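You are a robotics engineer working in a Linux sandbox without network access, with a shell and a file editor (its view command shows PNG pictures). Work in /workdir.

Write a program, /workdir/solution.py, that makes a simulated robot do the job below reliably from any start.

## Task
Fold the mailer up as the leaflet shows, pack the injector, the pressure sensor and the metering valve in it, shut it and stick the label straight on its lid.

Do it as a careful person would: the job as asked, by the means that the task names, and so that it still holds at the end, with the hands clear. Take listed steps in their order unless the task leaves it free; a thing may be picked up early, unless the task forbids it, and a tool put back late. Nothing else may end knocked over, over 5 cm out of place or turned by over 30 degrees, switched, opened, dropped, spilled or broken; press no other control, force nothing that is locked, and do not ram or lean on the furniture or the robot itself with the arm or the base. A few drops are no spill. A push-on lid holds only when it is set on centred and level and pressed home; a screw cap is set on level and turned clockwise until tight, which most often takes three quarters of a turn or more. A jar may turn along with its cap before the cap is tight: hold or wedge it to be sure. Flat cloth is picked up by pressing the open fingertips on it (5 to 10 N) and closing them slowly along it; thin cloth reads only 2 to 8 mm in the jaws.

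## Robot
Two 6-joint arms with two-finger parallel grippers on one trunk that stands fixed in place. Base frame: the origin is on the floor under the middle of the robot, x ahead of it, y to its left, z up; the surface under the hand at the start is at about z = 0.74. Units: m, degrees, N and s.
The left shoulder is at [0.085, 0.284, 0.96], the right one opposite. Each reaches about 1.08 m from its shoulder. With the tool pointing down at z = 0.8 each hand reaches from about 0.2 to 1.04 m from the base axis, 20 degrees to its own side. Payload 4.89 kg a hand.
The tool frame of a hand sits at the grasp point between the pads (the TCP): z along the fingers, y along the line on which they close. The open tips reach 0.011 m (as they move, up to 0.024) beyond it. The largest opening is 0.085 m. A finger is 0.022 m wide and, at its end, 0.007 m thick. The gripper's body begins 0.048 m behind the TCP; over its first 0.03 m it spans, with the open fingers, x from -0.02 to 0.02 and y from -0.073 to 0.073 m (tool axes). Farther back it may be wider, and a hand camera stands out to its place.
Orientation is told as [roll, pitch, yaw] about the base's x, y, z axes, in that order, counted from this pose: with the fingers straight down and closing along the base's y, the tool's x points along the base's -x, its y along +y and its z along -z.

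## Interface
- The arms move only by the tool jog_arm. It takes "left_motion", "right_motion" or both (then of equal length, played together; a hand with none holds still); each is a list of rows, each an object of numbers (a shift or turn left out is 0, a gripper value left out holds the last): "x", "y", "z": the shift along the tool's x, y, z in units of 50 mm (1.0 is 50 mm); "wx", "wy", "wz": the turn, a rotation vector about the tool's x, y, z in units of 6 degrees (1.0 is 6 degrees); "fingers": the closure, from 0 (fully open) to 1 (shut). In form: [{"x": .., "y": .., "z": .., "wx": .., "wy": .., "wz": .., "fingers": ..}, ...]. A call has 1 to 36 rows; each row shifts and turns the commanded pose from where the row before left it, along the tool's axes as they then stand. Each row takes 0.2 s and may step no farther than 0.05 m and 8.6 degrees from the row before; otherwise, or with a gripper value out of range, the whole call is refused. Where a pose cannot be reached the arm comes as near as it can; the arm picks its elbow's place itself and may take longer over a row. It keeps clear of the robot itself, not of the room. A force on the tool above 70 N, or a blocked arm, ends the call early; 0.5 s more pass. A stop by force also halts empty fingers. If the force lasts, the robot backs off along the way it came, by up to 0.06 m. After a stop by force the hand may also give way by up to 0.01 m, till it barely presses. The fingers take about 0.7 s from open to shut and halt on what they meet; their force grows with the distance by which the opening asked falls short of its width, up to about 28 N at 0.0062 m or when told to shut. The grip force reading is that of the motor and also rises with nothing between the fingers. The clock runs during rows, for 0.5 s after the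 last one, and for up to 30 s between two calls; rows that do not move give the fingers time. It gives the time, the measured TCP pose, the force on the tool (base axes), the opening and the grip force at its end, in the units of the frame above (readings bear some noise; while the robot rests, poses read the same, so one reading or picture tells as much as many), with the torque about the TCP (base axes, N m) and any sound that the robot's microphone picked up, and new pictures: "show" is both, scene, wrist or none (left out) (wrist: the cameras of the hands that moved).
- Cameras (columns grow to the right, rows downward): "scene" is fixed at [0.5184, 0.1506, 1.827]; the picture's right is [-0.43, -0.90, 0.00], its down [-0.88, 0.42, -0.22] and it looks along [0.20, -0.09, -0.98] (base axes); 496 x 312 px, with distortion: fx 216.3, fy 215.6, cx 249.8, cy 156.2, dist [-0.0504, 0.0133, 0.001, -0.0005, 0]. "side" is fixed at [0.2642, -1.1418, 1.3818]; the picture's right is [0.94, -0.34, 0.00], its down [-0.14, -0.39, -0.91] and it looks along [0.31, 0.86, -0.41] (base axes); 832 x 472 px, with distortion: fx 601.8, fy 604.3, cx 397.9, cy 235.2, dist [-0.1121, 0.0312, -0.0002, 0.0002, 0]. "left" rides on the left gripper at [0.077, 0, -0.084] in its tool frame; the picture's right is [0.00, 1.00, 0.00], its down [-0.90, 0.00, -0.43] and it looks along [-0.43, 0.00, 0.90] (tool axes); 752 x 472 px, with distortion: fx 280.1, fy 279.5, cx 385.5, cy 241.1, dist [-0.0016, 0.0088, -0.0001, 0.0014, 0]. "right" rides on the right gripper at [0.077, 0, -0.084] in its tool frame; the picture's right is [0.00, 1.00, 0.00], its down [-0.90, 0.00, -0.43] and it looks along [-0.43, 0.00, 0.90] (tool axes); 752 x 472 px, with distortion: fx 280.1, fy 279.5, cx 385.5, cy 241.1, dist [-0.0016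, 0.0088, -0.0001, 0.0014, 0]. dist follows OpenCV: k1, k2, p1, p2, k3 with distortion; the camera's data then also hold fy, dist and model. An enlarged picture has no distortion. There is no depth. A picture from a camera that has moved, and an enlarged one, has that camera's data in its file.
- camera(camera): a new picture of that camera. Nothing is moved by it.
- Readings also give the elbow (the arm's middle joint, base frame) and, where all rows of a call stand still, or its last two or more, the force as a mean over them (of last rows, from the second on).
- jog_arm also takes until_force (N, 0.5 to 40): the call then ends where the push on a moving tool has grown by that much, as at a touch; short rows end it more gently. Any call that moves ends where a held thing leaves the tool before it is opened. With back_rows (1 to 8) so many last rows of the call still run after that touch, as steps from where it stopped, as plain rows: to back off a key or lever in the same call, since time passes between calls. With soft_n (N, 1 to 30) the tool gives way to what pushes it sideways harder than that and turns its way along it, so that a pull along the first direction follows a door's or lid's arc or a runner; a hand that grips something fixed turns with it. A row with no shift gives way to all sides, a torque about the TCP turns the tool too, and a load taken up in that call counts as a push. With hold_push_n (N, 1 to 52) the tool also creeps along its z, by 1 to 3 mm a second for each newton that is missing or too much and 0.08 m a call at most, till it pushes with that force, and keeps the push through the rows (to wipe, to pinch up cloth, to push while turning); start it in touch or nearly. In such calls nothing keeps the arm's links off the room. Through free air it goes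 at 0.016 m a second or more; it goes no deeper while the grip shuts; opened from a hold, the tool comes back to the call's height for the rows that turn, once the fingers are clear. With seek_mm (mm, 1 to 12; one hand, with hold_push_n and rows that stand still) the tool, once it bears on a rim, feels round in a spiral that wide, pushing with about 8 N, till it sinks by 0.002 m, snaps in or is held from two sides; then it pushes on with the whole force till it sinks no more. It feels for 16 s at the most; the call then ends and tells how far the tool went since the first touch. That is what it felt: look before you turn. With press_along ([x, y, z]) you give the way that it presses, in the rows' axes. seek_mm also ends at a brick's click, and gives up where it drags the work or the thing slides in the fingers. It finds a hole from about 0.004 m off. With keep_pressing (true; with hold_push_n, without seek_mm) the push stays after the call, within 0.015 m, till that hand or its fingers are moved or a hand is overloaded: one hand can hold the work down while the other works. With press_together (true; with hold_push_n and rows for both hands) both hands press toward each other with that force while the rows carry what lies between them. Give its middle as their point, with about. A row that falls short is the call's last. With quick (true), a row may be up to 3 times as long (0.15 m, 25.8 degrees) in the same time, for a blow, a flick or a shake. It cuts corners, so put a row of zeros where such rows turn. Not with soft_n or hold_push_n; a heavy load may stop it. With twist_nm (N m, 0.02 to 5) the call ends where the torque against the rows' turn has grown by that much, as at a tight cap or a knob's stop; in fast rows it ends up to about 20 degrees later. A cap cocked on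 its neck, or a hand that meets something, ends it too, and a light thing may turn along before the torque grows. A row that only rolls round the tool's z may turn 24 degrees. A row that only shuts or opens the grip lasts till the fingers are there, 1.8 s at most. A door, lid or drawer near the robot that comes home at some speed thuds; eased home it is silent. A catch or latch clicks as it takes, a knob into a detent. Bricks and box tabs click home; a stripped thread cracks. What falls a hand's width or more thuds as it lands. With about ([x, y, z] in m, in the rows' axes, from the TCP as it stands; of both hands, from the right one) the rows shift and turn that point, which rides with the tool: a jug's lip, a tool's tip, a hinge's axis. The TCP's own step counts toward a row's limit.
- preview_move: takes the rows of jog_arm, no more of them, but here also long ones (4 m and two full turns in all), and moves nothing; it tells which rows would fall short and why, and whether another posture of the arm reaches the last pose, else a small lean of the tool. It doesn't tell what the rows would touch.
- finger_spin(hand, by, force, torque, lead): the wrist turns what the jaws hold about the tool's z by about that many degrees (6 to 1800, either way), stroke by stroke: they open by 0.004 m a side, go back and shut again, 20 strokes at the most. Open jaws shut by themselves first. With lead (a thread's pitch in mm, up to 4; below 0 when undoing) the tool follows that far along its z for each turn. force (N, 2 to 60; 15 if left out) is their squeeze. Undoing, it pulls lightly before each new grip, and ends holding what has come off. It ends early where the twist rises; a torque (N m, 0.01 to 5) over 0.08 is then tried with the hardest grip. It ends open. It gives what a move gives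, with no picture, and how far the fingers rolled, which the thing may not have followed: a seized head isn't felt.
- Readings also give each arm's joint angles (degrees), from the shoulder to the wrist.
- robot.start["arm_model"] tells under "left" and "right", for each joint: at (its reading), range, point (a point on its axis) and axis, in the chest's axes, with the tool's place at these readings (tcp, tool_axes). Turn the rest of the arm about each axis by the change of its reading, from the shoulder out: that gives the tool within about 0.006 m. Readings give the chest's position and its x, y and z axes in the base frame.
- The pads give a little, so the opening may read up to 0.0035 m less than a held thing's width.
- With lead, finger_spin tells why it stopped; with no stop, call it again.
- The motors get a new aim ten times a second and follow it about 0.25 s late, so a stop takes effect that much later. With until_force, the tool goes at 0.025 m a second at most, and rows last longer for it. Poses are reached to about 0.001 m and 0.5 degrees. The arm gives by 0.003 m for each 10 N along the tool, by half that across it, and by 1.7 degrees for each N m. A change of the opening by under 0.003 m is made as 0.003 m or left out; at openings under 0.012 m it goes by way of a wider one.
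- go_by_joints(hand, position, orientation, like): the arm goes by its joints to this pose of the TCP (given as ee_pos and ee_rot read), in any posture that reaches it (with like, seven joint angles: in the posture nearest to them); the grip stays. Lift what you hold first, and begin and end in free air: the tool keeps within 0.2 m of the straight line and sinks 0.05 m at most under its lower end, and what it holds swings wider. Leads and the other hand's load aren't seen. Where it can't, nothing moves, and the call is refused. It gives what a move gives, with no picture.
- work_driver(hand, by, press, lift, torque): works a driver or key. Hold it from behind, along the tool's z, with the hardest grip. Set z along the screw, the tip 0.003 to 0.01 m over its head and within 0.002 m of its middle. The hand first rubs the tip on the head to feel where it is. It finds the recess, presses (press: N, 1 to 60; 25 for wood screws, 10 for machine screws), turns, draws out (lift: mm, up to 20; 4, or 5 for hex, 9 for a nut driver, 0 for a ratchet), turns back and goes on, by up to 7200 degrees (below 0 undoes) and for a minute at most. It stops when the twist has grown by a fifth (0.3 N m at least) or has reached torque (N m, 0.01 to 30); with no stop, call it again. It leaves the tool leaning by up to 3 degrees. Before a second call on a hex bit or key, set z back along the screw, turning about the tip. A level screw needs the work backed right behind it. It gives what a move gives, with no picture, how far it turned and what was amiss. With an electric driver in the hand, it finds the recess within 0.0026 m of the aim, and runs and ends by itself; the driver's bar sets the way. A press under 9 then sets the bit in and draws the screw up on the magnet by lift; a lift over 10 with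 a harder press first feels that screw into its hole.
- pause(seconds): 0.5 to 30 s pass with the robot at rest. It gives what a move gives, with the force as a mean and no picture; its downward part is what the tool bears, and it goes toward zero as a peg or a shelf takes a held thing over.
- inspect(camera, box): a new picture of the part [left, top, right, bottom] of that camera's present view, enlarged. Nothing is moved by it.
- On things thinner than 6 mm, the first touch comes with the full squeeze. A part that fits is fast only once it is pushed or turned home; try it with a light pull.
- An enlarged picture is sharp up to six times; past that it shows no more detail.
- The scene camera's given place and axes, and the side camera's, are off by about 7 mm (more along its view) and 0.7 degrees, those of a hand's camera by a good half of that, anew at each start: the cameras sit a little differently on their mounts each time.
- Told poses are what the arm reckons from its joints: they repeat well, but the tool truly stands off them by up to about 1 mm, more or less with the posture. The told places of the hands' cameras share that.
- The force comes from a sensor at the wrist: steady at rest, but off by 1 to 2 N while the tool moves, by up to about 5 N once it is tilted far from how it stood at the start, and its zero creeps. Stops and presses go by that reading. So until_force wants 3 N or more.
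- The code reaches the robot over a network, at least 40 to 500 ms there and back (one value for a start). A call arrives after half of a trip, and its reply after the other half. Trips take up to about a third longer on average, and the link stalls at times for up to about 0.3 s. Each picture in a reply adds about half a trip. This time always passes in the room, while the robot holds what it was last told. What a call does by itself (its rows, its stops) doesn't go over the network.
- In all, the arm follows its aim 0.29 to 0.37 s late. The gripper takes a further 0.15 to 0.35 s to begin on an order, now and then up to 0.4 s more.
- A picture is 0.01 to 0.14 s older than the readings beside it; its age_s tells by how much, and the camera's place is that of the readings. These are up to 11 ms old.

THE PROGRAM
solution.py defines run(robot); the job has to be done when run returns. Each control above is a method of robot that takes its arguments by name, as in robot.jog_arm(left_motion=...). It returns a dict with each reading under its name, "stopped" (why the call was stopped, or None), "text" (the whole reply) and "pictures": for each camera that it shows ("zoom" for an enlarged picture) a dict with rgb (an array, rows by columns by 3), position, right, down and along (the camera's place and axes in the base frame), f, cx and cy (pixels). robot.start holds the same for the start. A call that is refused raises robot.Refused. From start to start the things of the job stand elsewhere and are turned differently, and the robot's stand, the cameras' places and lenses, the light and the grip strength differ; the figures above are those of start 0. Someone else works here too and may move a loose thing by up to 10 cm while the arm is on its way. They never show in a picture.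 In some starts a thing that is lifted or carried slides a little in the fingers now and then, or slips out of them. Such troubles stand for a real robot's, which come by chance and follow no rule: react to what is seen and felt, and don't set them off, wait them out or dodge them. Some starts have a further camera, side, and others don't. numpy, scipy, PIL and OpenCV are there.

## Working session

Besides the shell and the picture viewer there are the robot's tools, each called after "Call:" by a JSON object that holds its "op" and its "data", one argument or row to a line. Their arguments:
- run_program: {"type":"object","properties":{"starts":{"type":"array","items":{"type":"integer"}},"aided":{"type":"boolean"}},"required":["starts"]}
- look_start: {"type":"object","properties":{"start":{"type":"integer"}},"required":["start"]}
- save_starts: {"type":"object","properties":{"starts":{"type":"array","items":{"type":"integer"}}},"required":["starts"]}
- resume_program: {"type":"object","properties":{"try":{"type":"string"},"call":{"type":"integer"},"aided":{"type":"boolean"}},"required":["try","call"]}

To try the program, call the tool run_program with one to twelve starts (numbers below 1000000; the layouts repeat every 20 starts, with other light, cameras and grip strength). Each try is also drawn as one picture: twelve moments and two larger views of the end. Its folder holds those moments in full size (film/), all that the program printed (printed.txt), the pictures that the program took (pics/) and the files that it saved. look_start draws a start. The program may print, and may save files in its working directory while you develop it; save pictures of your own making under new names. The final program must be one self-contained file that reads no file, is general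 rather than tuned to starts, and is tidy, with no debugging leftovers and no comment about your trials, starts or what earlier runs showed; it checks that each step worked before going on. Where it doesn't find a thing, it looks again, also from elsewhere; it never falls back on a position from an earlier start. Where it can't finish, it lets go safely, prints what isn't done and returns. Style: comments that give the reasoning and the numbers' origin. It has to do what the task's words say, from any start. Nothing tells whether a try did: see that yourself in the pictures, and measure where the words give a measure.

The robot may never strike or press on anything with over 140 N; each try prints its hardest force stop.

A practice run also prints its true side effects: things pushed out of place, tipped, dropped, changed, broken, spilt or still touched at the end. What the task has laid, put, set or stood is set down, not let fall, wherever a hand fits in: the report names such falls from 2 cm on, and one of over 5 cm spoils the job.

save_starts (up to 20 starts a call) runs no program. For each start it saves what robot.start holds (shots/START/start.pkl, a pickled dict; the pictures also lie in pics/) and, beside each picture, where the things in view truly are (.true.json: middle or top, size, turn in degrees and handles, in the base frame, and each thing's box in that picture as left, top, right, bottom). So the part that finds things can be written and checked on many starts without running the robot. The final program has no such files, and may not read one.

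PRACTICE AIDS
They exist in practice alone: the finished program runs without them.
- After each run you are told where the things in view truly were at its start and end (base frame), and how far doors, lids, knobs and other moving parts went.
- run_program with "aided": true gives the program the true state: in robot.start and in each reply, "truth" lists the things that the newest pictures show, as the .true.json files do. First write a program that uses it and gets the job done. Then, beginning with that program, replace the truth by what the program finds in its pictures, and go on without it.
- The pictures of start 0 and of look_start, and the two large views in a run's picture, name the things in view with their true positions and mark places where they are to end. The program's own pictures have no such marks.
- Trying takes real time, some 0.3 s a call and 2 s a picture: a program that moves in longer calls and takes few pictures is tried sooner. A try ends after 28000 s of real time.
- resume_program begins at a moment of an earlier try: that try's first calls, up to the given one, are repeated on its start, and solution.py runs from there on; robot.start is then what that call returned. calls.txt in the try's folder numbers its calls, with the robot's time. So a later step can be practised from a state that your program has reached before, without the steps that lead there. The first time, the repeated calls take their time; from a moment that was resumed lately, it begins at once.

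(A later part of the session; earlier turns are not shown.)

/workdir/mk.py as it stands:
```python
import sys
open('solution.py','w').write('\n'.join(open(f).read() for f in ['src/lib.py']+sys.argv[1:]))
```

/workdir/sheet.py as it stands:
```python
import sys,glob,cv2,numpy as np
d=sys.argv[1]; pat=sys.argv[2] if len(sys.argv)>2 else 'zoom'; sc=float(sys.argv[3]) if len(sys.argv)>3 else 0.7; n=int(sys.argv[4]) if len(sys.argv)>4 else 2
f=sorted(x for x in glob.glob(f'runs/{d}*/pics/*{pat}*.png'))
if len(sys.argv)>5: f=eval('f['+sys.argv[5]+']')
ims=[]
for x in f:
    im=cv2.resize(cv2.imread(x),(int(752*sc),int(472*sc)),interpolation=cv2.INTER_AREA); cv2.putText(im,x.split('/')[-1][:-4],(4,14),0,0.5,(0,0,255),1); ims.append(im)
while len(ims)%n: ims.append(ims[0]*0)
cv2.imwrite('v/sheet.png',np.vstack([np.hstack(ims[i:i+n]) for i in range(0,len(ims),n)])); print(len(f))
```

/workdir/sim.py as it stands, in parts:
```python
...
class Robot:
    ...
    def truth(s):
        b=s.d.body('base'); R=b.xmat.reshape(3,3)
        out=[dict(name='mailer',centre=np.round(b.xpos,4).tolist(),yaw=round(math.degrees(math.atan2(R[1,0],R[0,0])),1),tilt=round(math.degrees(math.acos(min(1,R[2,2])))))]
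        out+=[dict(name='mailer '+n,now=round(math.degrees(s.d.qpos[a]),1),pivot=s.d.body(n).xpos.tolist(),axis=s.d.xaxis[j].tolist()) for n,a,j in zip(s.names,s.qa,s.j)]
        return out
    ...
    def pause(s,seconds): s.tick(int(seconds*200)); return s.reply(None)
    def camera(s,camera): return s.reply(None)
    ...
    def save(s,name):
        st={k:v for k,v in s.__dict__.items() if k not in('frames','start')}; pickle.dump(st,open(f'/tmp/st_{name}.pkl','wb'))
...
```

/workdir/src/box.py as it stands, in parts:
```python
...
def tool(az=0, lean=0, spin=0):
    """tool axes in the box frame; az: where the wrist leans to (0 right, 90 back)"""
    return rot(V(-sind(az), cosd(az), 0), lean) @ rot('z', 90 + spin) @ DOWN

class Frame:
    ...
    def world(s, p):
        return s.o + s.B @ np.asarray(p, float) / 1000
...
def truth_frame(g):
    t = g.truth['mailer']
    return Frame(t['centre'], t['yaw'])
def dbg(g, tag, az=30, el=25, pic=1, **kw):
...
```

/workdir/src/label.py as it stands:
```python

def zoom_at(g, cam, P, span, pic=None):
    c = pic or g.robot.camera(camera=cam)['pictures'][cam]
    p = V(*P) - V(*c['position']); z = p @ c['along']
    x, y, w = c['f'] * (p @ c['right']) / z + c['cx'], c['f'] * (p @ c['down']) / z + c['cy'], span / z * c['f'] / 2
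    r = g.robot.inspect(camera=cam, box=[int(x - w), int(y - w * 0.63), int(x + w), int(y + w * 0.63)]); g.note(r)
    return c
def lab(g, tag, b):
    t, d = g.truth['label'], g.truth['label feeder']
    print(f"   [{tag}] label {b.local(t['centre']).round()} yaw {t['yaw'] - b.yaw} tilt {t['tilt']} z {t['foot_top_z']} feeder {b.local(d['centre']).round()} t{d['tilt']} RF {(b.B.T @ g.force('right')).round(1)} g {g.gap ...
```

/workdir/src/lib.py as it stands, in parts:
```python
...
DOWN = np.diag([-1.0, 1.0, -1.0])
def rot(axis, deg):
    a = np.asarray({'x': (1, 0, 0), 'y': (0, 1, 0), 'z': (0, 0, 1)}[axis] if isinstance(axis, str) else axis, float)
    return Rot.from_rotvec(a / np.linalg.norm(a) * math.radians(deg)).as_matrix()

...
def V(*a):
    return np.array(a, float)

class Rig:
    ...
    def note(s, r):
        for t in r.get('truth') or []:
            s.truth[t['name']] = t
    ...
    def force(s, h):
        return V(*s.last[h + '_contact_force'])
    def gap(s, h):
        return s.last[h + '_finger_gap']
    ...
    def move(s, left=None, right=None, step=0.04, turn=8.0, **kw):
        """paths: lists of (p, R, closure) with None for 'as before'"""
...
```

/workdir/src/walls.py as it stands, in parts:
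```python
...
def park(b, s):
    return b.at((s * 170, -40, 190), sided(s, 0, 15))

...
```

Call:
{"op": "run_program", "data": {
  "starts": [12,1,0,9],
  "aided": true
}}

```text
start 12: the program ran to its end; ended at 51 s after 20 calls; force stops 0; side effects: wp label is still touched; wp label feed is still touched; picture: runs/046_start12/film.png
truly, at the start (base frame, m): mailer middle [0.704, 0.031, 0.741], turned 43.0 degrees; injector middle [0.565, 0.34, 0.75], turned -97.0 degrees; mailer inside top [0.701, 0.034, 0.743], turned 43.0 degrees; pressure sensor middle [0.739, 0.373, 0.752], turned -105.0 degrees; metering valve middle [0.797, 0.271, 0.751], turned 0.0 degrees; label middle [0.685, -0.26, 0.816], turned -87.0 degrees; mailer left inner wall middle [0.565, -0.097, 0.741], turned to 0.0 degrees (shut 90.0, open 0.0); mailer right lid wing middle [0.684, 0.217, 0.741], turned to 0.0 degrees (shut 90.0, open 0.0); mailer left wall top middle [0.587, -0.077, 0.741], turned to -0.0 degrees (shut 90.0, open 0.0); mailer tuck flap middle [0.555, 0.193, 0.741], turned to -0.0 degrees (shut 90.0, open 0.0); mailer left outer wall middle [0.609, -0.057, 0.741], turned to -0.0 degrees (shut 90.0, open 0.0); mailer left front ear middle [0.665, -0.105, 0.741], turned to -0.0 degrees (shut 90.0, open 0.0); label feeder middle [0.738, -0.257, 0.777], turned -87.0 degrees; mailer left back ear middle [0.565, 0.004, 0.741], turned to 0.0 degrees (shut 90.0, open 0.0); mailer lid middle [0.603, 0.141, 0.741], turned to -0.0 degrees (shut 90.0, open 0.0); mailer right back ear middle [0.743, 0.168, 0.741], turned to 0.0 degrees (shut 90.0, open 0.0)
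truly, at the end (base frame, m): mailer middle [0.704, 0.031, 0.741], turned 43.0 degrees; injector middle [0.565, 0.34, 0.75], turned -97.0 degrees; mailer inside top [0.701, 0.034, 0.743], turned 43.0 degrees; pressure sensor middle [0.739, 0.373, 0.752], turned -105.0 degrees; metering valve middle [0.797, 0.271, 0.751], turned 0.0 degrees; label middle [0.685, -0.259, 0.824], turned -87.0 degrees; label feeder middle [0.738, -0.257, 0.777], turned -87.0 degrees; mailer left front ear middle [0.665, -0.105, 0.741], turned to -0.0 degrees (shut 90.0, open 0.0); mailer front wall middle [0.755, -0.024, 0.741], turned to 0.0 degrees (shut 90.0, open 0.0); mailer left outer wall middle [0.609, -0.057, 0.741], turned to -0.0 degrees (shut 90.0, open 0.0); mailer left wall top middle [0.587, -0.077, 0.741], turned to -0.0 degrees (shut 90.0, open 0.0); mailer left inner wall middle [0.565, -0.097, 0.741], turned to 0.0 degrees (shut 90.0, open 0.0); mailer left back ear middle [0.565, 0.004, 0.741], turned to 0.0 degrees (shut 90.0, open 0.0); mailer right front ear middle [0.843, 0.059, 0.741], turned to -0.0 degrees (shut 90.0, open 0.0); mailer back wall middle [0.653, 0.087, 0.741], turned to -0.0 degrees (shut 90.0, open 0.0); mailer right outer wall middle [0.8, 0.119, 0.741], turned to -0.0 degrees (shut 90.0, open 0.0)
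truly, parts that move: mailer left inner wall turns from 90 (shut) to 0 (open) degrees: 0 at the start, 0 to 0 on the way, 0 at the end; mailer right lid wing turns from 90 (shut) to 0 (open) degrees: 0 at the start, 0 to 0 on the way, 0 at the end; mailer left wall top turns from 90 (shut) to 0 (open) degrees: -0 at the start, -0 to -0 on the way, -0 at the end; mailer tuck flap turns from 90 (shut) to 0 (open) degrees: -0 at the start, -0 to -0 on the way, -0 at the end; mailer left outer wall turns from 90 (shut) to 0 (open) degrees: -0 at the start, -0 to -0 on the way, -0 at the end; mailer left front ear turns from 90 (shut) to 0 (open) degrees: -0 at the start, -0 to -0 on the way, -0 at the end; mailer left back ear turns from 90 (shut) to 0 (open) degrees: 0 at the start, 0 to 0 on the way, 0 at the end; mailer lid turns from 90 (shut) to 0 (open) degrees: -0 at the start, -0 to -0 on the way, -0 at the end
A [ 0  0 -1] [ 42.1 -15.2   2.1] 0.0004
1 [ 2  0 -1] [ 42.2 -15.3   2.4] 0.0004
2 [ 3  0 -2] [ 42.4 -15.3   2.6] 0.0009
3 [ 0  2 -1] [ 41.5 -14.4   5. ] 0.0004
4 [0 2 0] [ 41.5 -14.4   5. ] 0.0004
5 [ 1  2 -1] [ 41.8 -13.7   5.8] 0.0004
6 [ 1  2 -1] [ 41.8 -13.8   6.3] 0.0004
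7 [ 0  2 -1] [ 41.9 -14.    7.2] 0.0004
8 [ 0  2 -1] [ 41.9 -14.    7.2] 0.0004
9 [ 0  2 -1] [ 41.7 -14.2   8.8] 0.0004
10 [ 0  2 -1] [ 41.7 -14.2   8.8] 0.0004
11 [ 1  2 -1] [ 42.  -13.8   9.7] 0.0004
12 [ 0  2 -1] [ 41.5 -14.8  10.4] 0.0004
   [end] label [-1.  0.  8.] yaw 0.0 tilt 13 z [0.815, 0.832] feeder [ -0.  53. -39.] t0 RF [ 0.3  2.3 -0.7] g 0.0004 LF [-2.9, 2.7, 39.7]

start 1: the program ran to its end; ended at 48 s after 20 calls; force stops 0; side effects: wp label is still touched; wp label feed is still touched; picture: runs/046_start1/film.png
truly, at the start (base frame, m): mailer middle [0.742, -0.08, 0.741], turned 108.0 degrees; injector middle [0.574, 0.266, 0.75], turned -98.0 degrees; mailer inside top [0.738, -0.081, 0.743], turned 108.0 degrees; pressure sensor middle [0.671, 0.196, 0.752], turned -80.0 degrees; metering valve middle [0.78, 0.262, 0.751], turned -55.0 degrees; label middle [0.67, -0.344, 0.816], turned -114.0 degrees; label feeder middle [0.718, -0.365, 0.777], turned -114.0 degrees; mailer left lid wing middle [0.633, -0.232, 0.741], turned to 0.0 degrees (shut 90.0, open 0.0); mailer left back ear middle [0.709, -0.218, 0.741], turned to 0.0 degrees (shut 90.0, open 0.0); mailer lid middle [0.6, -0.126, 0.741], turned to -0.0 degrees (shut 90.0, open 0.0); mailer tuck flap middle [0.533, -0.147, 0.741], turned to -0.0 degrees (shut 90.0, open 0.0); mailer right inner wall middle [0.684, 0.1, 0.741], turned to 0.0 degrees (shut 90.0, open 0.0); mailer back wall middle [0.67, -0.103, 0.741], turned to -0.0 degrees (shut 90.0, open 0.0); mailer left outer wall middle [0.782, -0.204, 0.741], turned to -0.0 degrees (shut 90.0, open 0.0); mailer left wall top middle [0.791, -0.232, 0.741], turned to -0.0 degrees (shut 90.0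, open 0.0); mailer left inner wall middle [0.8, -0.26, 0.741], turned to 0.0 degrees (shut 90.0, open 0.0)
truly, at the end (base frame, m): mailer middle [0.742, -0.08, 0.741], turned 108.0 degrees; injector middle [0.574, 0.266, 0.75], turned -98.0 degrees; mailer inside top [0.738, -0.081, 0.743], turned 108.0 degrees; pressure sensor middle [0.671, 0.196, 0.752], turned -80.0 degrees; metering valve middle [0.78, 0.262, 0.751], turned -55.0 degrees; label middle [0.673, -0.344, 0.823], turned -114.0 degrees; label feeder middle [0.718, -0.366, 0.777], turned -114.0 degrees; mailer left inner wall middle [0.8, -0.26, 0.741], turned to 0.0 degrees (shut 90.0, open 0.0); mailer left back ear middle [0.709, -0.218, 0.741], turned to 0.0 degrees (shut 90.0, open 0.0); mailer left wall top middle [0.791, -0.232, 0.741], turned to -0.0 degrees (shut 90.0, open 0.0); mailer left outer wall middle [0.782, -0.204, 0.741], turned to -0.0 degrees (shut 90.0, open 0.0); mailer left lid wing middle [0.633, -0.232, 0.741], turned to 0.0 degrees (shut 90.0, open 0.0); mailer left front ear middle [0.85, -0.173, 0.741], turned to -0.0 degrees (shut 90.0, open 0.0); mailer back wall middle [0.67, -0.103, 0.741], turned to -0.0 degrees (shut 90.0, open 0.0); mailer tuck flap middle [0.533, -0.147, 0.741], turned to -0.0 degrees (shut 90.0, open 0.0); mailer lid middle [0.6, -0.126, 0.741], turned to -0.0 degrees (shut 90.0, open 0.0)
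truly, parts that move: mailer left lid wing turns from 90 (shut) to 0 (open) degrees: 0 at the start, 0 to 0 on the way, 0 at the end; mailer left back ear turns from 90 (shut) to 0 (open) degrees: 0 at the start, 0 to 0 on the way, 0 at the end; mailer lid turns from 90 (shut) to 0 (open) degrees: -0 at the start, -0 to -0 on the way, -0 at the end; mailer tuck flap turns from 90 (shut) to 0 (open) degrees: -0 at the start, -0 to -0 on the way, -0 at the end; mailer right inner wall turns from 90 (shut) to 0 (open) degrees: 0 at the start, 0 to 0 on the way, 0 at the end; mailer back wall turns from 90 (shut) to 0 (open) degrees: -0 at the start, -0 to -0 on the way, -0 at the end; mailer left outer wall turns from 90 (shut) to 0 (open) degrees: -0 at the start, -0 to -0 on the way, -0 at the end; mailer left wall top turns from 90 (shut) to 0 (open) degrees: -0 at the start, -0 to -0 on the way, -0 at the end
B [ 0 -3  0] [ 37.  -16.4   3.4] 0.0004
1 [ 0 -3  0] [ 37.  -16.4   3.4] 0.0004
2 [ 0 -3 -1] [ 37.  -16.4   3.4] 0.0004
3 [ 0 -2 -4] [ 37.  -16.2   3.6] 0.0004
4 [-1 -3 -6] [ 37.  -16.2   3.7] 0.0004
5 [-1 -3 -7] [ 37.  -16.2   3.7] 0.0004
6 [-1 -4 -8] [ 37.  -16.4   3.5] 0.0004
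7 [-1 -4 -9] [ 37.3 -16.5   3.7] 0.0004
8 [  3  -5 -10] [ 37.6 -16.7   4. ] 0.0008
9 [  2  -4 -10] [ 37.8 -16.7   4.2] 0.0008
10 [0 0 0] [ 36.7 -14.4   9.2] 0.0004
11 [0 0 0] [ 36.8 -14.3  10.1] 0.0004
12 [0 0 0] [ 36.8 -14.3  10.1] 0.0004
   [end] label [-1.  3.  7.] yaw 0.0 tilt 11 z [0.815, 0.831] feeder [  1.  53. -39.] t0 RF [-0.2 -0.3 -0.2] g 0.0004 LF [-7.1, 10.8, 40.6]

start 0: the program ran to its end; ended at 50 s after 20 calls; force stops 0; side effects: wp label is still touched; wp label feed is still touched; picture: runs/046_start0/film.png
truly, at the start (base frame, m): mailer middle [0.696, -0.059, 0.741], turned -68.0 degrees; injector middle [0.6, 0.353, 0.75], turned -89.0 degrees; mailer inside top [0.699, -0.057, 0.743], turned -68.0 degrees; pressure sensor middle [0.658, 0.332, 0.752], turned -83.0 degrees; metering valve middle [0.841, 0.285, 0.751], turned 125.0 degrees; label middle [0.64, -0.403, 0.816], turned -81.0 degrees; mailer front wall middle [0.626, -0.087, 0.741], turned to 0.0 degrees (shut 90.0, open 0.0); mailer right front ear middle [0.673, -0.199, 0.741], turned to -0.0 degrees (shut 90.0, open 0.0); mailer left front ear middle [0.581, 0.025, 0.741], turned to -0.0 degrees (shut 90.0, open 0.0); mailer right outer wall middle [0.745, -0.179, 0.741], turned to -0.0 degrees (shut 90.0, open 0.0); mailer left inner wall middle [0.624, 0.116, 0.741], turned to 0.0 degrees (shut 90.0, open 0.0); mailer right wall top middle [0.756, -0.207, 0.741], turned to 0.0 degrees (shut 90.0, open 0.0); label feeder middle [0.692, -0.395, 0.777], turned -81.0 degrees; mailer right inner wall middle [0.767, -0.234, 0.741], turned to 0.0 degrees (shut 90.0, open 0.0); mailer left lid wing middle [0.792, 0.101, 0.741], turned to 0.0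 degrees (shut 90.0, open 0.0); mailer left wall top middle [0.635, 0.089, 0.741], turned to -0.0 degrees (shut 90.0, open 0.0)
truly, at the end (base frame, m): mailer middle [0.696, -0.059, 0.741], turned -68.0 degrees; injector middle [0.6, 0.353, 0.75], turned -89.0 degrees; mailer inside top [0.699, -0.057, 0.743], turned -68.0 degrees; pressure sensor middle [0.658, 0.332, 0.752], turned -83.0 degrees; metering valve middle [0.841, 0.285, 0.751], turned 125.0 degrees; label middle [0.64, -0.4, 0.826], turned -81.0 degrees; label feeder middle [0.692, -0.395, 0.777], turned -81.0 degrees; mailer right inner wall middle [0.767, -0.234, 0.741], turned to 0.0 degrees (shut 90.0, open 0.0); mailer right front ear middle [0.673, -0.199, 0.741], turned to -0.0 degrees (shut 90.0, open 0.0); mailer right wall top middle [0.756, -0.207, 0.741], turned to 0.0 degrees (shut 90.0, open 0.0); mailer right outer wall middle [0.745, -0.179, 0.741], turned to -0.0 degrees (shut 90.0, open 0.0); mailer right back ear middle [0.81, -0.143, 0.741], turned to 0.0 degrees (shut 90.0, open 0.0); mailer front wall middle [0.626, -0.087, 0.741], turned to 0.0 degrees (shut 90.0, open 0.0); mailer right lid wing middle [0.876, -0.105, 0.741], turned to 0.0 degrees (shut 90.0, open 0.0); mailer back wall middle [0.766, -0.03, 0.741], turned to -0.0 degrees (shut 90.0, open 0.0); mailer lid middle [0.834, -0.002, 0.741], turned to -0.0 degrees (shut 90.0, open 0.0)
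truly, parts that move: mailer front wall turns from 90 (shut) to 0 (open) degrees: 0 at the start, 0 to 0 on the way, 0 at the end; mailer right front ear turns from 90 (shut) to 0 (open) degrees: -0 at the start, -0 to -0 on the way, -0 at the end; mailer left front ear turns from 90 (shut) to 0 (open) degrees: -0 at the start, -0 to -0 on the way, -0 at the end; mailer right outer wall turns from 90 (shut) to 0 (open) degrees: -0 at the start, -0 to -0 on the way, -0 at the end; mailer left inner wall turns from 90 (shut) to 0 (open) degrees: 0 at the start, 0 to 0 on the way, 0 at the end; mailer right wall top turns from 90 (shut) to 0 (open) degrees: 0 at the start, 0 to 0 on the way, 0 at the end; mailer right inner wall turns from 90 (shut) to 0 (open) degrees: 0 at the start, 0 to 0 on the way, 0 at the end; mailer left lid wing turns from 90 (shut) to 0 (open) degrees: 0 at the start, 0 to 0 on the way, 0 at the end
C [ 3 -2  2] [ 40.9 -14.    2.1] 0.0004
1 [4 1 2] [ 40.8 -14.5   3.9] 0.0004
2 [ 1 -3  2] [ 40.7 -14.4   3.8] 0.0004
3 [2 1 4] [ 40.5 -14.4   4.9] 0.0004
4 [1 0 5] [ 40.6 -14.3   5.7] 0.0004
5 [2 1 6] [ 40.3 -14.    6.7] 0.0004
6 [1 2 6] [ 40.2 -14.2   7.6] 0.0004
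7 [1 1 8] [ 39.7 -13.9   8.5] 0.0004
8 [1 3 9] [ 39.3 -13.8   9.4] 0.0004
9 [-1  2  9] [ 38.7 -13.3  10.4] 0.0004
10 [-1  3 10] [ 38.5 -13.5  11.3] 0.0008
11 [-1  4 10] [ 37.8 -13.4  12.4] 0.0008
12 [-1  2 13] [ 37.1 -13.5  13. ] 0.0008
   [end] label [-3.  0. 10.] yaw 0.0 tilt 0 z [0.815, 0.837] feeder [  0.  53. -39.] t0 RF [-0.6  2.1 12.6] g 0.0008 LF [-3.6, 2.1, 40.5]

start 9: the program ran to its end; ended at 50 s after 20 calls; force stops 0; side effects: wp label is still touched; wp label feed is still touched; picture: runs/046_start9/film.png
truly, at the start (base frame, m): mailer middle [0.644, 0.036, 0.741], turned -117.0 degrees; injector middle [0.598, 0.285, 0.75], turned -75.0 degrees; mailer inside top [0.647, 0.034, 0.743], turned -117.0 degrees; pressure sensor middle [0.676, 0.292, 0.752], turned -73.0 degrees; metering valve middle [0.779, 0.284, 0.751], turned -69.0 degrees; label middle [0.629, -0.345, 0.816], turned -52.0 degrees; mailer right inner wall middle [0.557, -0.132, 0.741], turned to 0.0 degrees (shut 90.0, open 0.0); mailer left inner wall middle [0.731, 0.203, 0.741], turned to 0.0 degrees (shut 90.0, open 0.0); mailer right wall top middle [0.57, -0.106, 0.741], turned to 0.0 degrees (shut 90.0, open 0.0); mailer right outer wall middle [0.584, -0.08, 0.741], turned to -0.0 degrees (shut 90.0, open 0.0); mailer left front ear middle [0.634, 0.177, 0.741], turned to -0.0 degrees (shut 90.0, open 0.0); mailer left wall top middle [0.717, 0.177, 0.741], turned to -0.0 degrees (shut 90.0, open 0.0); mailer right front ear middle [0.522, -0.038, 0.741], turned to -0.0 degrees (shut 90.0, open 0.0); mailer right back ear middle [0.654, -0.106, 0.741], turned to 0.0 degrees (shut 90.0, open 0.0); label feeder middle [0.67, -0.312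, 0.777], turned -52.0 degrees; mailer left outer wall middle [0.704, 0.151, 0.741], turned to -0.0 degrees (shut 90.0, open 0.0)
truly, at the end (base frame, m): mailer middle [0.644, 0.036, 0.741], turned -117.0 degrees; injector middle [0.598, 0.285, 0.75], turned -75.0 degrees; mailer inside top [0.647, 0.034, 0.743], turned -117.0 degrees; pressure sensor middle [0.676, 0.292, 0.752], turned -73.0 degrees; metering valve middle [0.779, 0.284, 0.751], turned -69.0 degrees; label middle [0.623, -0.349, 0.822], turned -52.0 degrees; label feeder middle [0.67, -0.312, 0.777], turned -52.0 degrees; mailer right lid wing middle [0.725, -0.132, 0.741], turned to 0.0 degrees (shut 90.0, open 0.0); mailer right back ear middle [0.654, -0.106, 0.741], turned to 0.0 degrees (shut 90.0, open 0.0); mailer right inner wall middle [0.557, -0.132, 0.741], turned to 0.0 degrees (shut 90.0, open 0.0); mailer right wall top middle [0.57, -0.106, 0.741], turned to 0.0 degrees (shut 90.0, open 0.0); mailer right outer wall middle [0.584, -0.08, 0.741], turned to -0.0 degrees (shut 90.0, open 0.0); mailer lid middle [0.776, -0.033, 0.741], turned to -0.0 degrees (shut 90.0, open 0.0); mailer right front ear middle [0.522, -0.038, 0.741], turned to -0.0 degrees (shut 90.0, open 0.0); mailer tuck flap middle [0.839, -0.066, 0.741], turned to -0.0 degrees (shut 90.0, open 0.0); mailer back wall middle [0.711, 0.001, 0.741], turned to -0.0 degrees (shut 90.0, open 0.0)
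truly, parts that move: mailer right inner wall turns from 90 (shut) to 0 (open) degrees: 0 at the start, 0 to 0 on the way, 0 at the end; mailer left inner wall turns from 90 (shut) to 0 (open) degrees: 0 at the start, 0 to 0 on the way, 0 at the end; mailer right wall top turns from 90 (shut) to 0 (open) degrees: 0 at the start, 0 to 0 on the way, 0 at the end; mailer right outer wall turns from 90 (shut) to 0 (open) degrees: -0 at the start, -0 to -0 on the way, -0 at the end; mailer left front ear turns from 90 (shut) to 0 (open) degrees: -0 at the start, -0 to -0 on the way, -0 at the end; mailer left wall top turns from 90 (shut) to 0 (open) degrees: -0 at the start, -0 to -0 on the way, -0 at the end; mailer right front ear turns from 90 (shut) to 0 (open) degrees: -0 at the start, -0 to -0 on the way, -0 at the end; mailer right back ear turns from 90 (shut) to 0 (open) degrees: 0 at the start, 0 to 0 on the way, 0 at the end
D [ 3 -1  1] [ 41.7 -14.7   1.9] 0.0004
1 [2 2 1] [ 41.7 -14.7   1.9] 0.0004
2 [2 2 1] [ 41.8 -14.6   1.9] 0.0004
3 [ 2  7 -1] [ 41.7 -14.8   2.1] 0.0004
4 [2 9 0] [ 41.8 -15.    2.1] 0.0004
5 [3 9 1] [ 41.9 -15.1   2.2] 0.0004
6 [ 4 13  0] [ 42.1 -15.1   2.4] 0.0004
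7 [ 4 12 -1] [ 42.  -15.4   2.5] 0.0004
8 [ 2 14 -2] [ 41.7 -16.4   2.6] 0.0004
9 [ 0 -2  1] [ 42.  -21.8   4.4] 0.0004
10 [ 0 -2  1] [ 42.7 -22.4   5.3] 0.0004
11 [-1 -1  1] [ 42.7 -22.4   5.3] 0.0004
12 [ 0 -2  0] [ 42.5 -23.5   6. ] 0.0004
   [end] label [-1. -7.  6.] yaw 0.0 tilt 7 z [0.815, 0.828] feeder [ -1.  53. -39.] t0 RF [-0.4 -1.7  0.5] g 0.0004 LF [-4.5, 3.1, 41.1]
```

```bash
cd /workdir
cat > src/r8.py <<'EOF'
PITCH, GRIP = 25, V(43, -14.5, 2.1)
def run(robot):
    g = Rig(robot)
    g.note(robot.camera(camera='scene'))
    t = g.truth['label']
    f = Frame(t['centre'], t['yaw'], 0.8157)
    b = truth_frame(g)
    L = Frame(b.world((12, 2, 0)), b.yaw, 0.74 + 0.0545)
    R = rot('z', -90) @ tool(180, 50, -90)
    cam = L.world((0, -5, 10)) - R @ V(-0.43, 0, 0.9) * 0.28
    T = tool(-90, 90 - PITCH, 90)
    at = lambda f, d=(0, 0, 0), gap=0: f.at(GRIP + V(*d), T, gap)
    F = lambda tag: print(tag, (f.B.T @ g.force('right')).round(1), g.gap('right'))
    g.move(left=[(cam - R @ V(0.077, 0, -0.084), R, 0)], right=[(V(0.55, -0.33, 1.0), DOWN)])
    pic = robot.camera(camera='left')['pictures']['left']
    see = lambda tag: (zoom_at(g, 'left', L.world((0, 0, 10)), 0.17, pic), lab(g, tag, L), dbg(g, tag, pic=0))
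    g.move(right=[f.at((43, -90, 110), tool(-90, 30, 90), 30), at(f, (0, -45, 25), 30), at(f, gap=30)]); F('at')
    g.move(right=[at(f), (), (), ()]); F('pinched')
    g.move(right=[at(f, (0, 0, 10))], step=0.002); F('up')
    g.move(right=[at(f, (0, 0, 40)), at(f, (0, -30, 70))], step=0.01); F('free')
    g.move(right=[at(L, (0, -10, 80)), at(L, (0, 0, 35))], step=0.02); see('over')
    g.move(right=[at(L, (0, 4, 19))], step=0.004); see('touch')
    g.move(right=[at(L, (0, 1, 7))], step=0.003); see('down')
    g.move(right=[at(L, (0, 1, 7), 0)[:2] + (1 - 8 / 85,), (), ()]); see('open')
    g.move(right=[at(L, (0, -25, 14), 8)], step=0.003); see('out')
    g.move(right=[at(L, (0, -40, 60), 8), L.at((40, -20, 60), tool(0, 10))]); see('away')
    dab = lambda u, v, z: L.at((u, v, z), tool(0, 0))
    for v in (20, 0, -20):
        for u in (-36, -18, 0, 18, 36):
            g.move(right=[dab(u, v, 6), dab(u, v, -5), ()], step=0.02)
            print(g.force('right')[2], end=' ')
            g.move(right=[dab(u, v, 6)])
    g.move(right=[dab(36, -20, 60), park(b, 1)]); see('end')
    g.robot.pause(seconds=5); see('end')
EOF
sed -i "s/feeder {b.local(d\['centre'\]).round()} t{d\['tilt'\]}/feeder {d['centre']} t{d['tilt']}/" src/label.py
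python3 mk.py src/box.py src/walls.py src/roll.py src/lid.py src/label.py src/r8.py
```

```text
(no output)
```

Call:
{"op": "resume_program", "data": {
  "try": "039_start14",
  "call": 183,
  "aided": true
}}

```text
start 14: the program crashed; ended at 423 s after 1 calls; force stops 0; side effects: none; picture: runs/047_start14/film.png
truly, at the start (base frame, m): mailer middle [0.715, -0.007, 0.741], turned -85.0 degrees; injector middle [0.649, 0.325, 0.75], turned -84.0 degrees; mailer inside top [0.719, -0.007, 0.743], turned -85.0 degrees; pressure sensor middle [0.802, 0.307, 0.752], turned -74.0 degrees; metering valve middle [0.89, 0.216, 0.751], turned -115.0 degrees; label middle [0.722, -0.403, 0.816], turned -114.0 degrees; mailer right front ear middle [0.651, -0.134, 0.741], turned to -0.0 degrees (shut 90.0, open 0.0); mailer right inner wall middle [0.73, -0.195, 0.741], turned to 0.0 degrees (shut 90.0, open 0.0); mailer right wall top middle [0.728, -0.167, 0.741], turned to 0.0 degrees (shut 90.0, open 0.0); mailer right outer wall middle [0.725, -0.137, 0.741], turned to -0.0 degrees (shut 90.0, open 0.0); mailer front wall middle [0.64, -0.013, 0.741], turned to 0.0 degrees (shut 90.0, open 0.0); mailer right back ear middle [0.798, -0.122, 0.741], turned to 0.0 degrees (shut 90.0, open 0.0); label feeder middle [0.77, -0.424, 0.777], turned -114.0 degrees; mailer left inner wall middle [0.7, 0.181, 0.741], turned to 0.0 degrees (shut 90.0, open 0.0); mailer left wall top middle [0.702, 0.152, 0.741], turned to -0.0 degrees (shut 90.0, open 0.0); mailer left outer wall middle [0.704, 0.122, 0.741], turned to -0.0 degrees (shut 90.0, open 0.0)
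truly, at the end (base frame, m): injector middle [0.649, 0.325, 0.75], turned -84.0 degrees; pressure sensor middle [0.802, 0.307, 0.752], turned -74.0 degrees; metering valve middle [0.858, 0.141, 0.758], turned -99.0 degrees; label middle [0.722, -0.403, 0.816], turned -114.0 degrees; mailer right wall top middle [0.643, -0.132, 0.794], turned to 93.9 degrees (shut 90.0, open 0.0); mailer left wall top middle [0.656, 0.068, 0.794], turned to 93.5 degrees (shut 90.0, open 0.0); mailer right outer wall middle [0.642, -0.136, 0.768], turned to 89.5 degrees (shut 90.0, open 0.0); mailer right lid wing middle [0.644, -0.123, 0.773], turned to 92.8 degrees (shut 90.0, open 0.0); mailer left outer wall middle [0.657, 0.071, 0.768], turned to 89.5 degrees (shut 90.0, open 0.0); mailer left lid wing middle [0.657, 0.058, 0.773], turned to 93.3 degrees (shut 90.0, open 0.0); mailer right inner wall middle [0.643, -0.129, 0.768], turned to 85.3 degrees (shut 90.0, open 0.0); mailer left inner wall middle [0.656, 0.064, 0.768], turned to 85.7 degrees (shut 90.0, open 0.0); mailer lid middle [0.65, -0.032, 0.792], turned to 91.5 degrees (shut 90.0, open 0.0); mailer front wall middle [0.6, -0.029, 0.768], turned to 89.2 degrees (shut 90.0, open 0.0); mailer tuck flap middle [0.603, -0.029, 0.767], turned to 88.0 degrees (shut 90.0, open 0.0); mailer back wall middle [0.698, -0.036, 0.768], turned to 91.2 degrees (shut 90.0, open 0.0)
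truly, parts that move: mailer right front ear turns from 90 (shut) to 0 (open) degrees: -0 at the start, -0 to -0 on the way, -0 at the end; mailer right inner wall turns from 90 (shut) to 0 (open) degrees: 0 at the start, 0 to 85.3 on the way, 85.3 at the end; mailer right wall top turns from 90 (shut) to 0 (open) degrees: 0 at the start, 0 to 93.9 on the way, 93.9 at the end; mailer right outer wall turns from 90 (shut) to 0 (open) degrees: -0 at the start, -0 to 89.5 on the way, 89.5 at the end; mailer front wall turns from 90 (shut) to 0 (open) degrees: 0 at the start, 0 to 89.2 on the way, 89.2 at the end; mailer right back ear turns from 90 (shut) to 0 (open) degrees: 0 at the start, 0 to 0 on the way, 0 at the end; mailer left inner wall turns from 90 (shut) to 0 (open) degrees: 0 at the start, 0 to 85.7 on the way, 85.7 at the end; mailer left wall top turns from 90 (shut) to 0 (open) degrees: -0 at the start, -0 to 93.5 on the way, 93.5 at the end
Traceback (most recent call last):
  File "solution.py", line 408, in run
    b = truth_frame(g)
  File "solution.py", line 118, in truth_frame
    t = g.truth['mailer']
        ~~~~~~~^^^^^^^^^^
KeyError: 'mailer'
```

```bash
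cd /workdir && python3 sheet.py 047 zoom 0.8 2 && python3 -c "
from PIL import Image
im=Image.open('/workdir/v/sheet.png').rotate(180); im.save('/workdir/v/sheet.png')"
```

```text
Traceback (most recent call last):
  File "/workdir/sheet.py", line 9, in <module>
    cv2.imwrite('v/sheet.png',np.vstack([np.hstack(ims[i:i+n]) for i in range(0,len(ims),n)])); print(len(f))
                              ~~~~~~~~~^^^^^^^^^^^^^^^^^^^^^^^^^^^^^^^^^^^^^^^^^^^^^^^^^^^^^^
ValueError: need at least one array to concatenate
```

View /workdir/v/sheet.png

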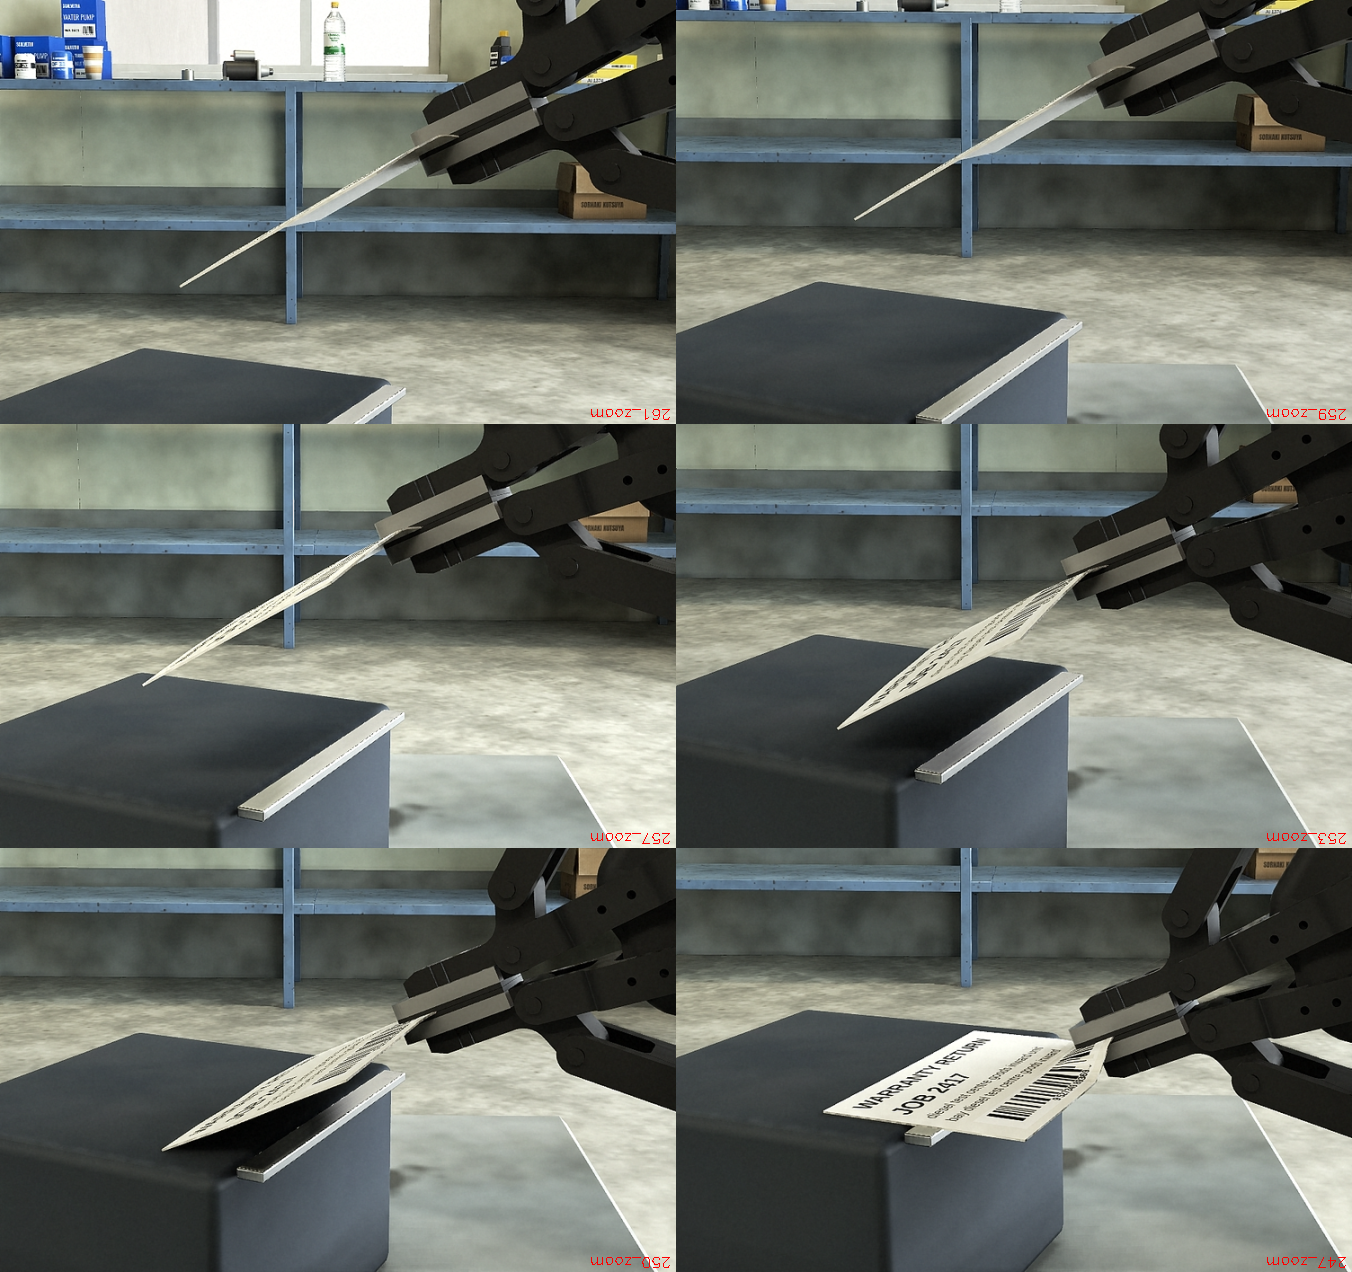

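View /workdir/v/leaf.png

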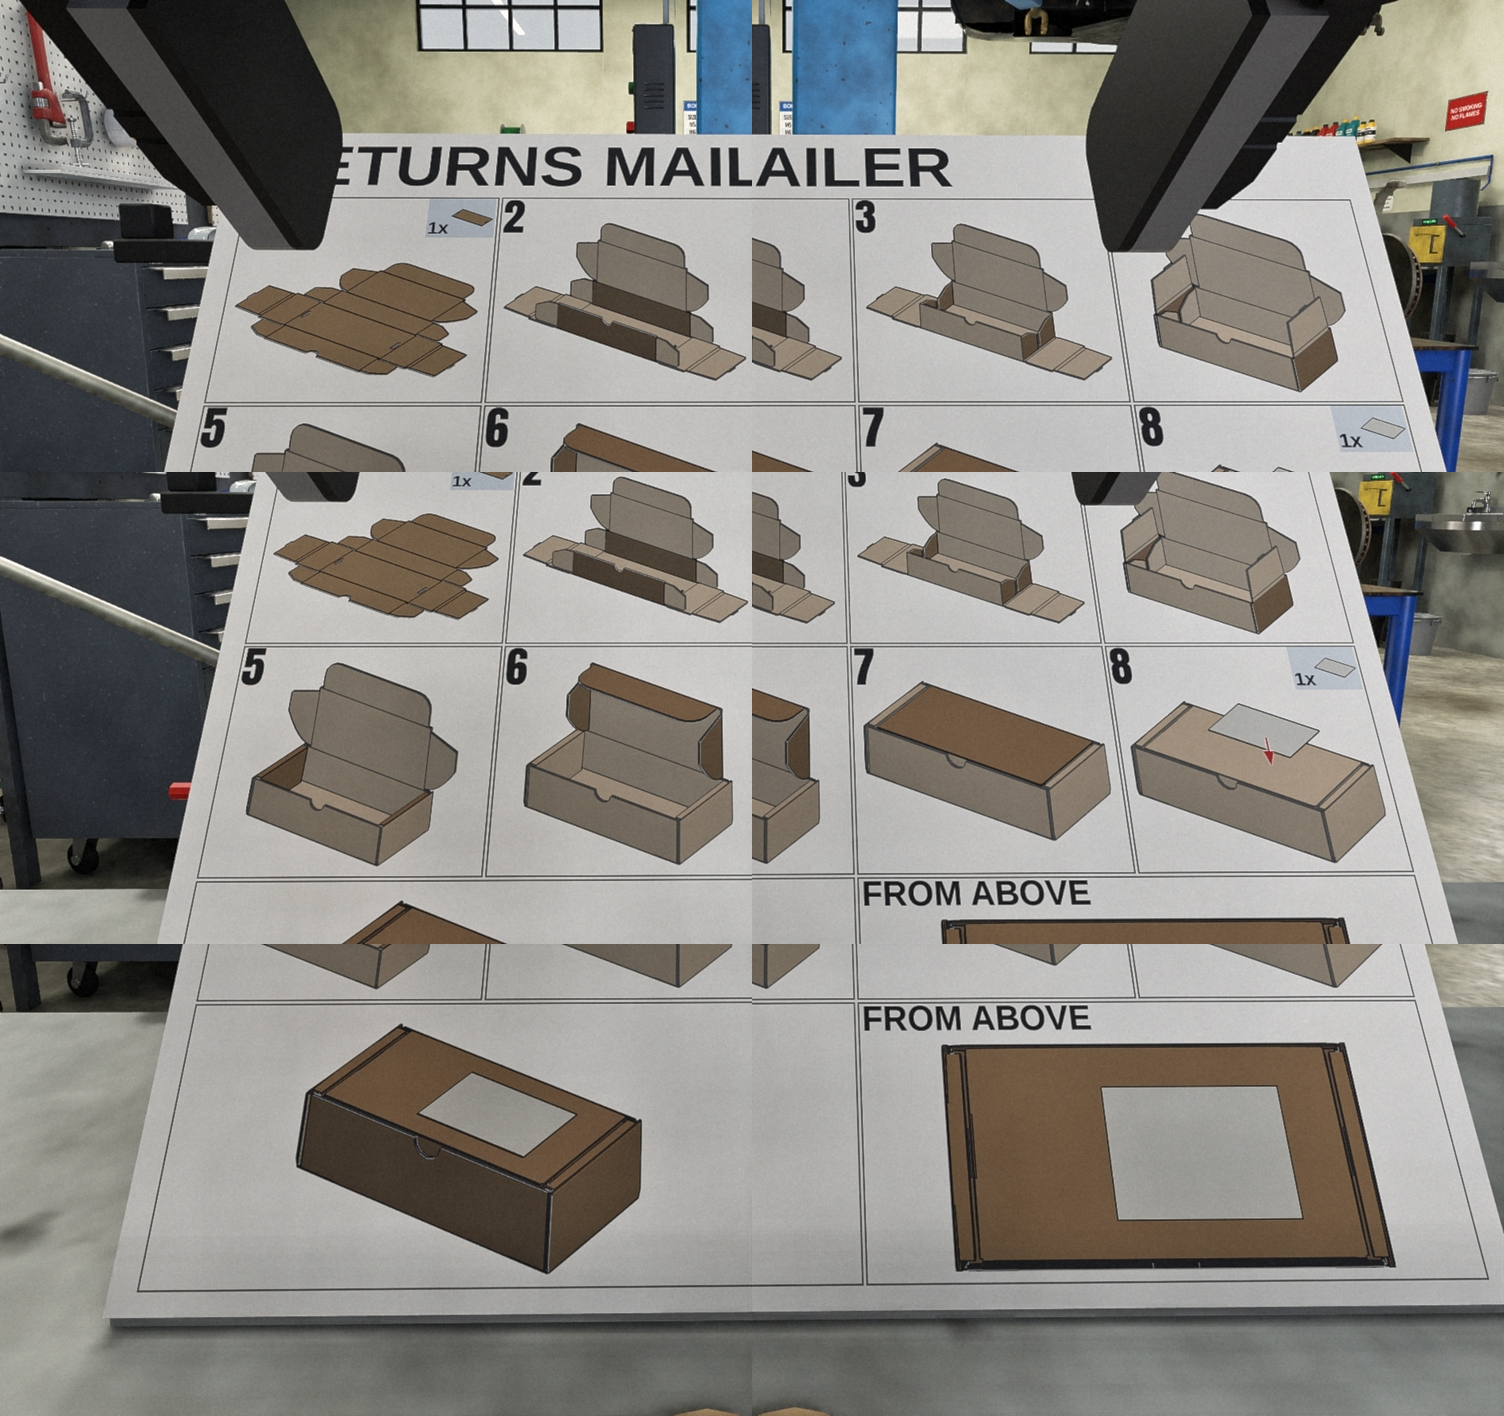

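```bash
cd /workdir && sed -i 's/    b = truth_frame(g)$/    b = Frame((0.649, -0.032), -94)/; s/b.world((12, 2, 0))/b.world((20, 0, 0))/' src/r8.py && python3 mk.py src/box.py src/walls.py src/roll.py src/lid.py src/label.py src/r8.py
```

```text
(no output)
```

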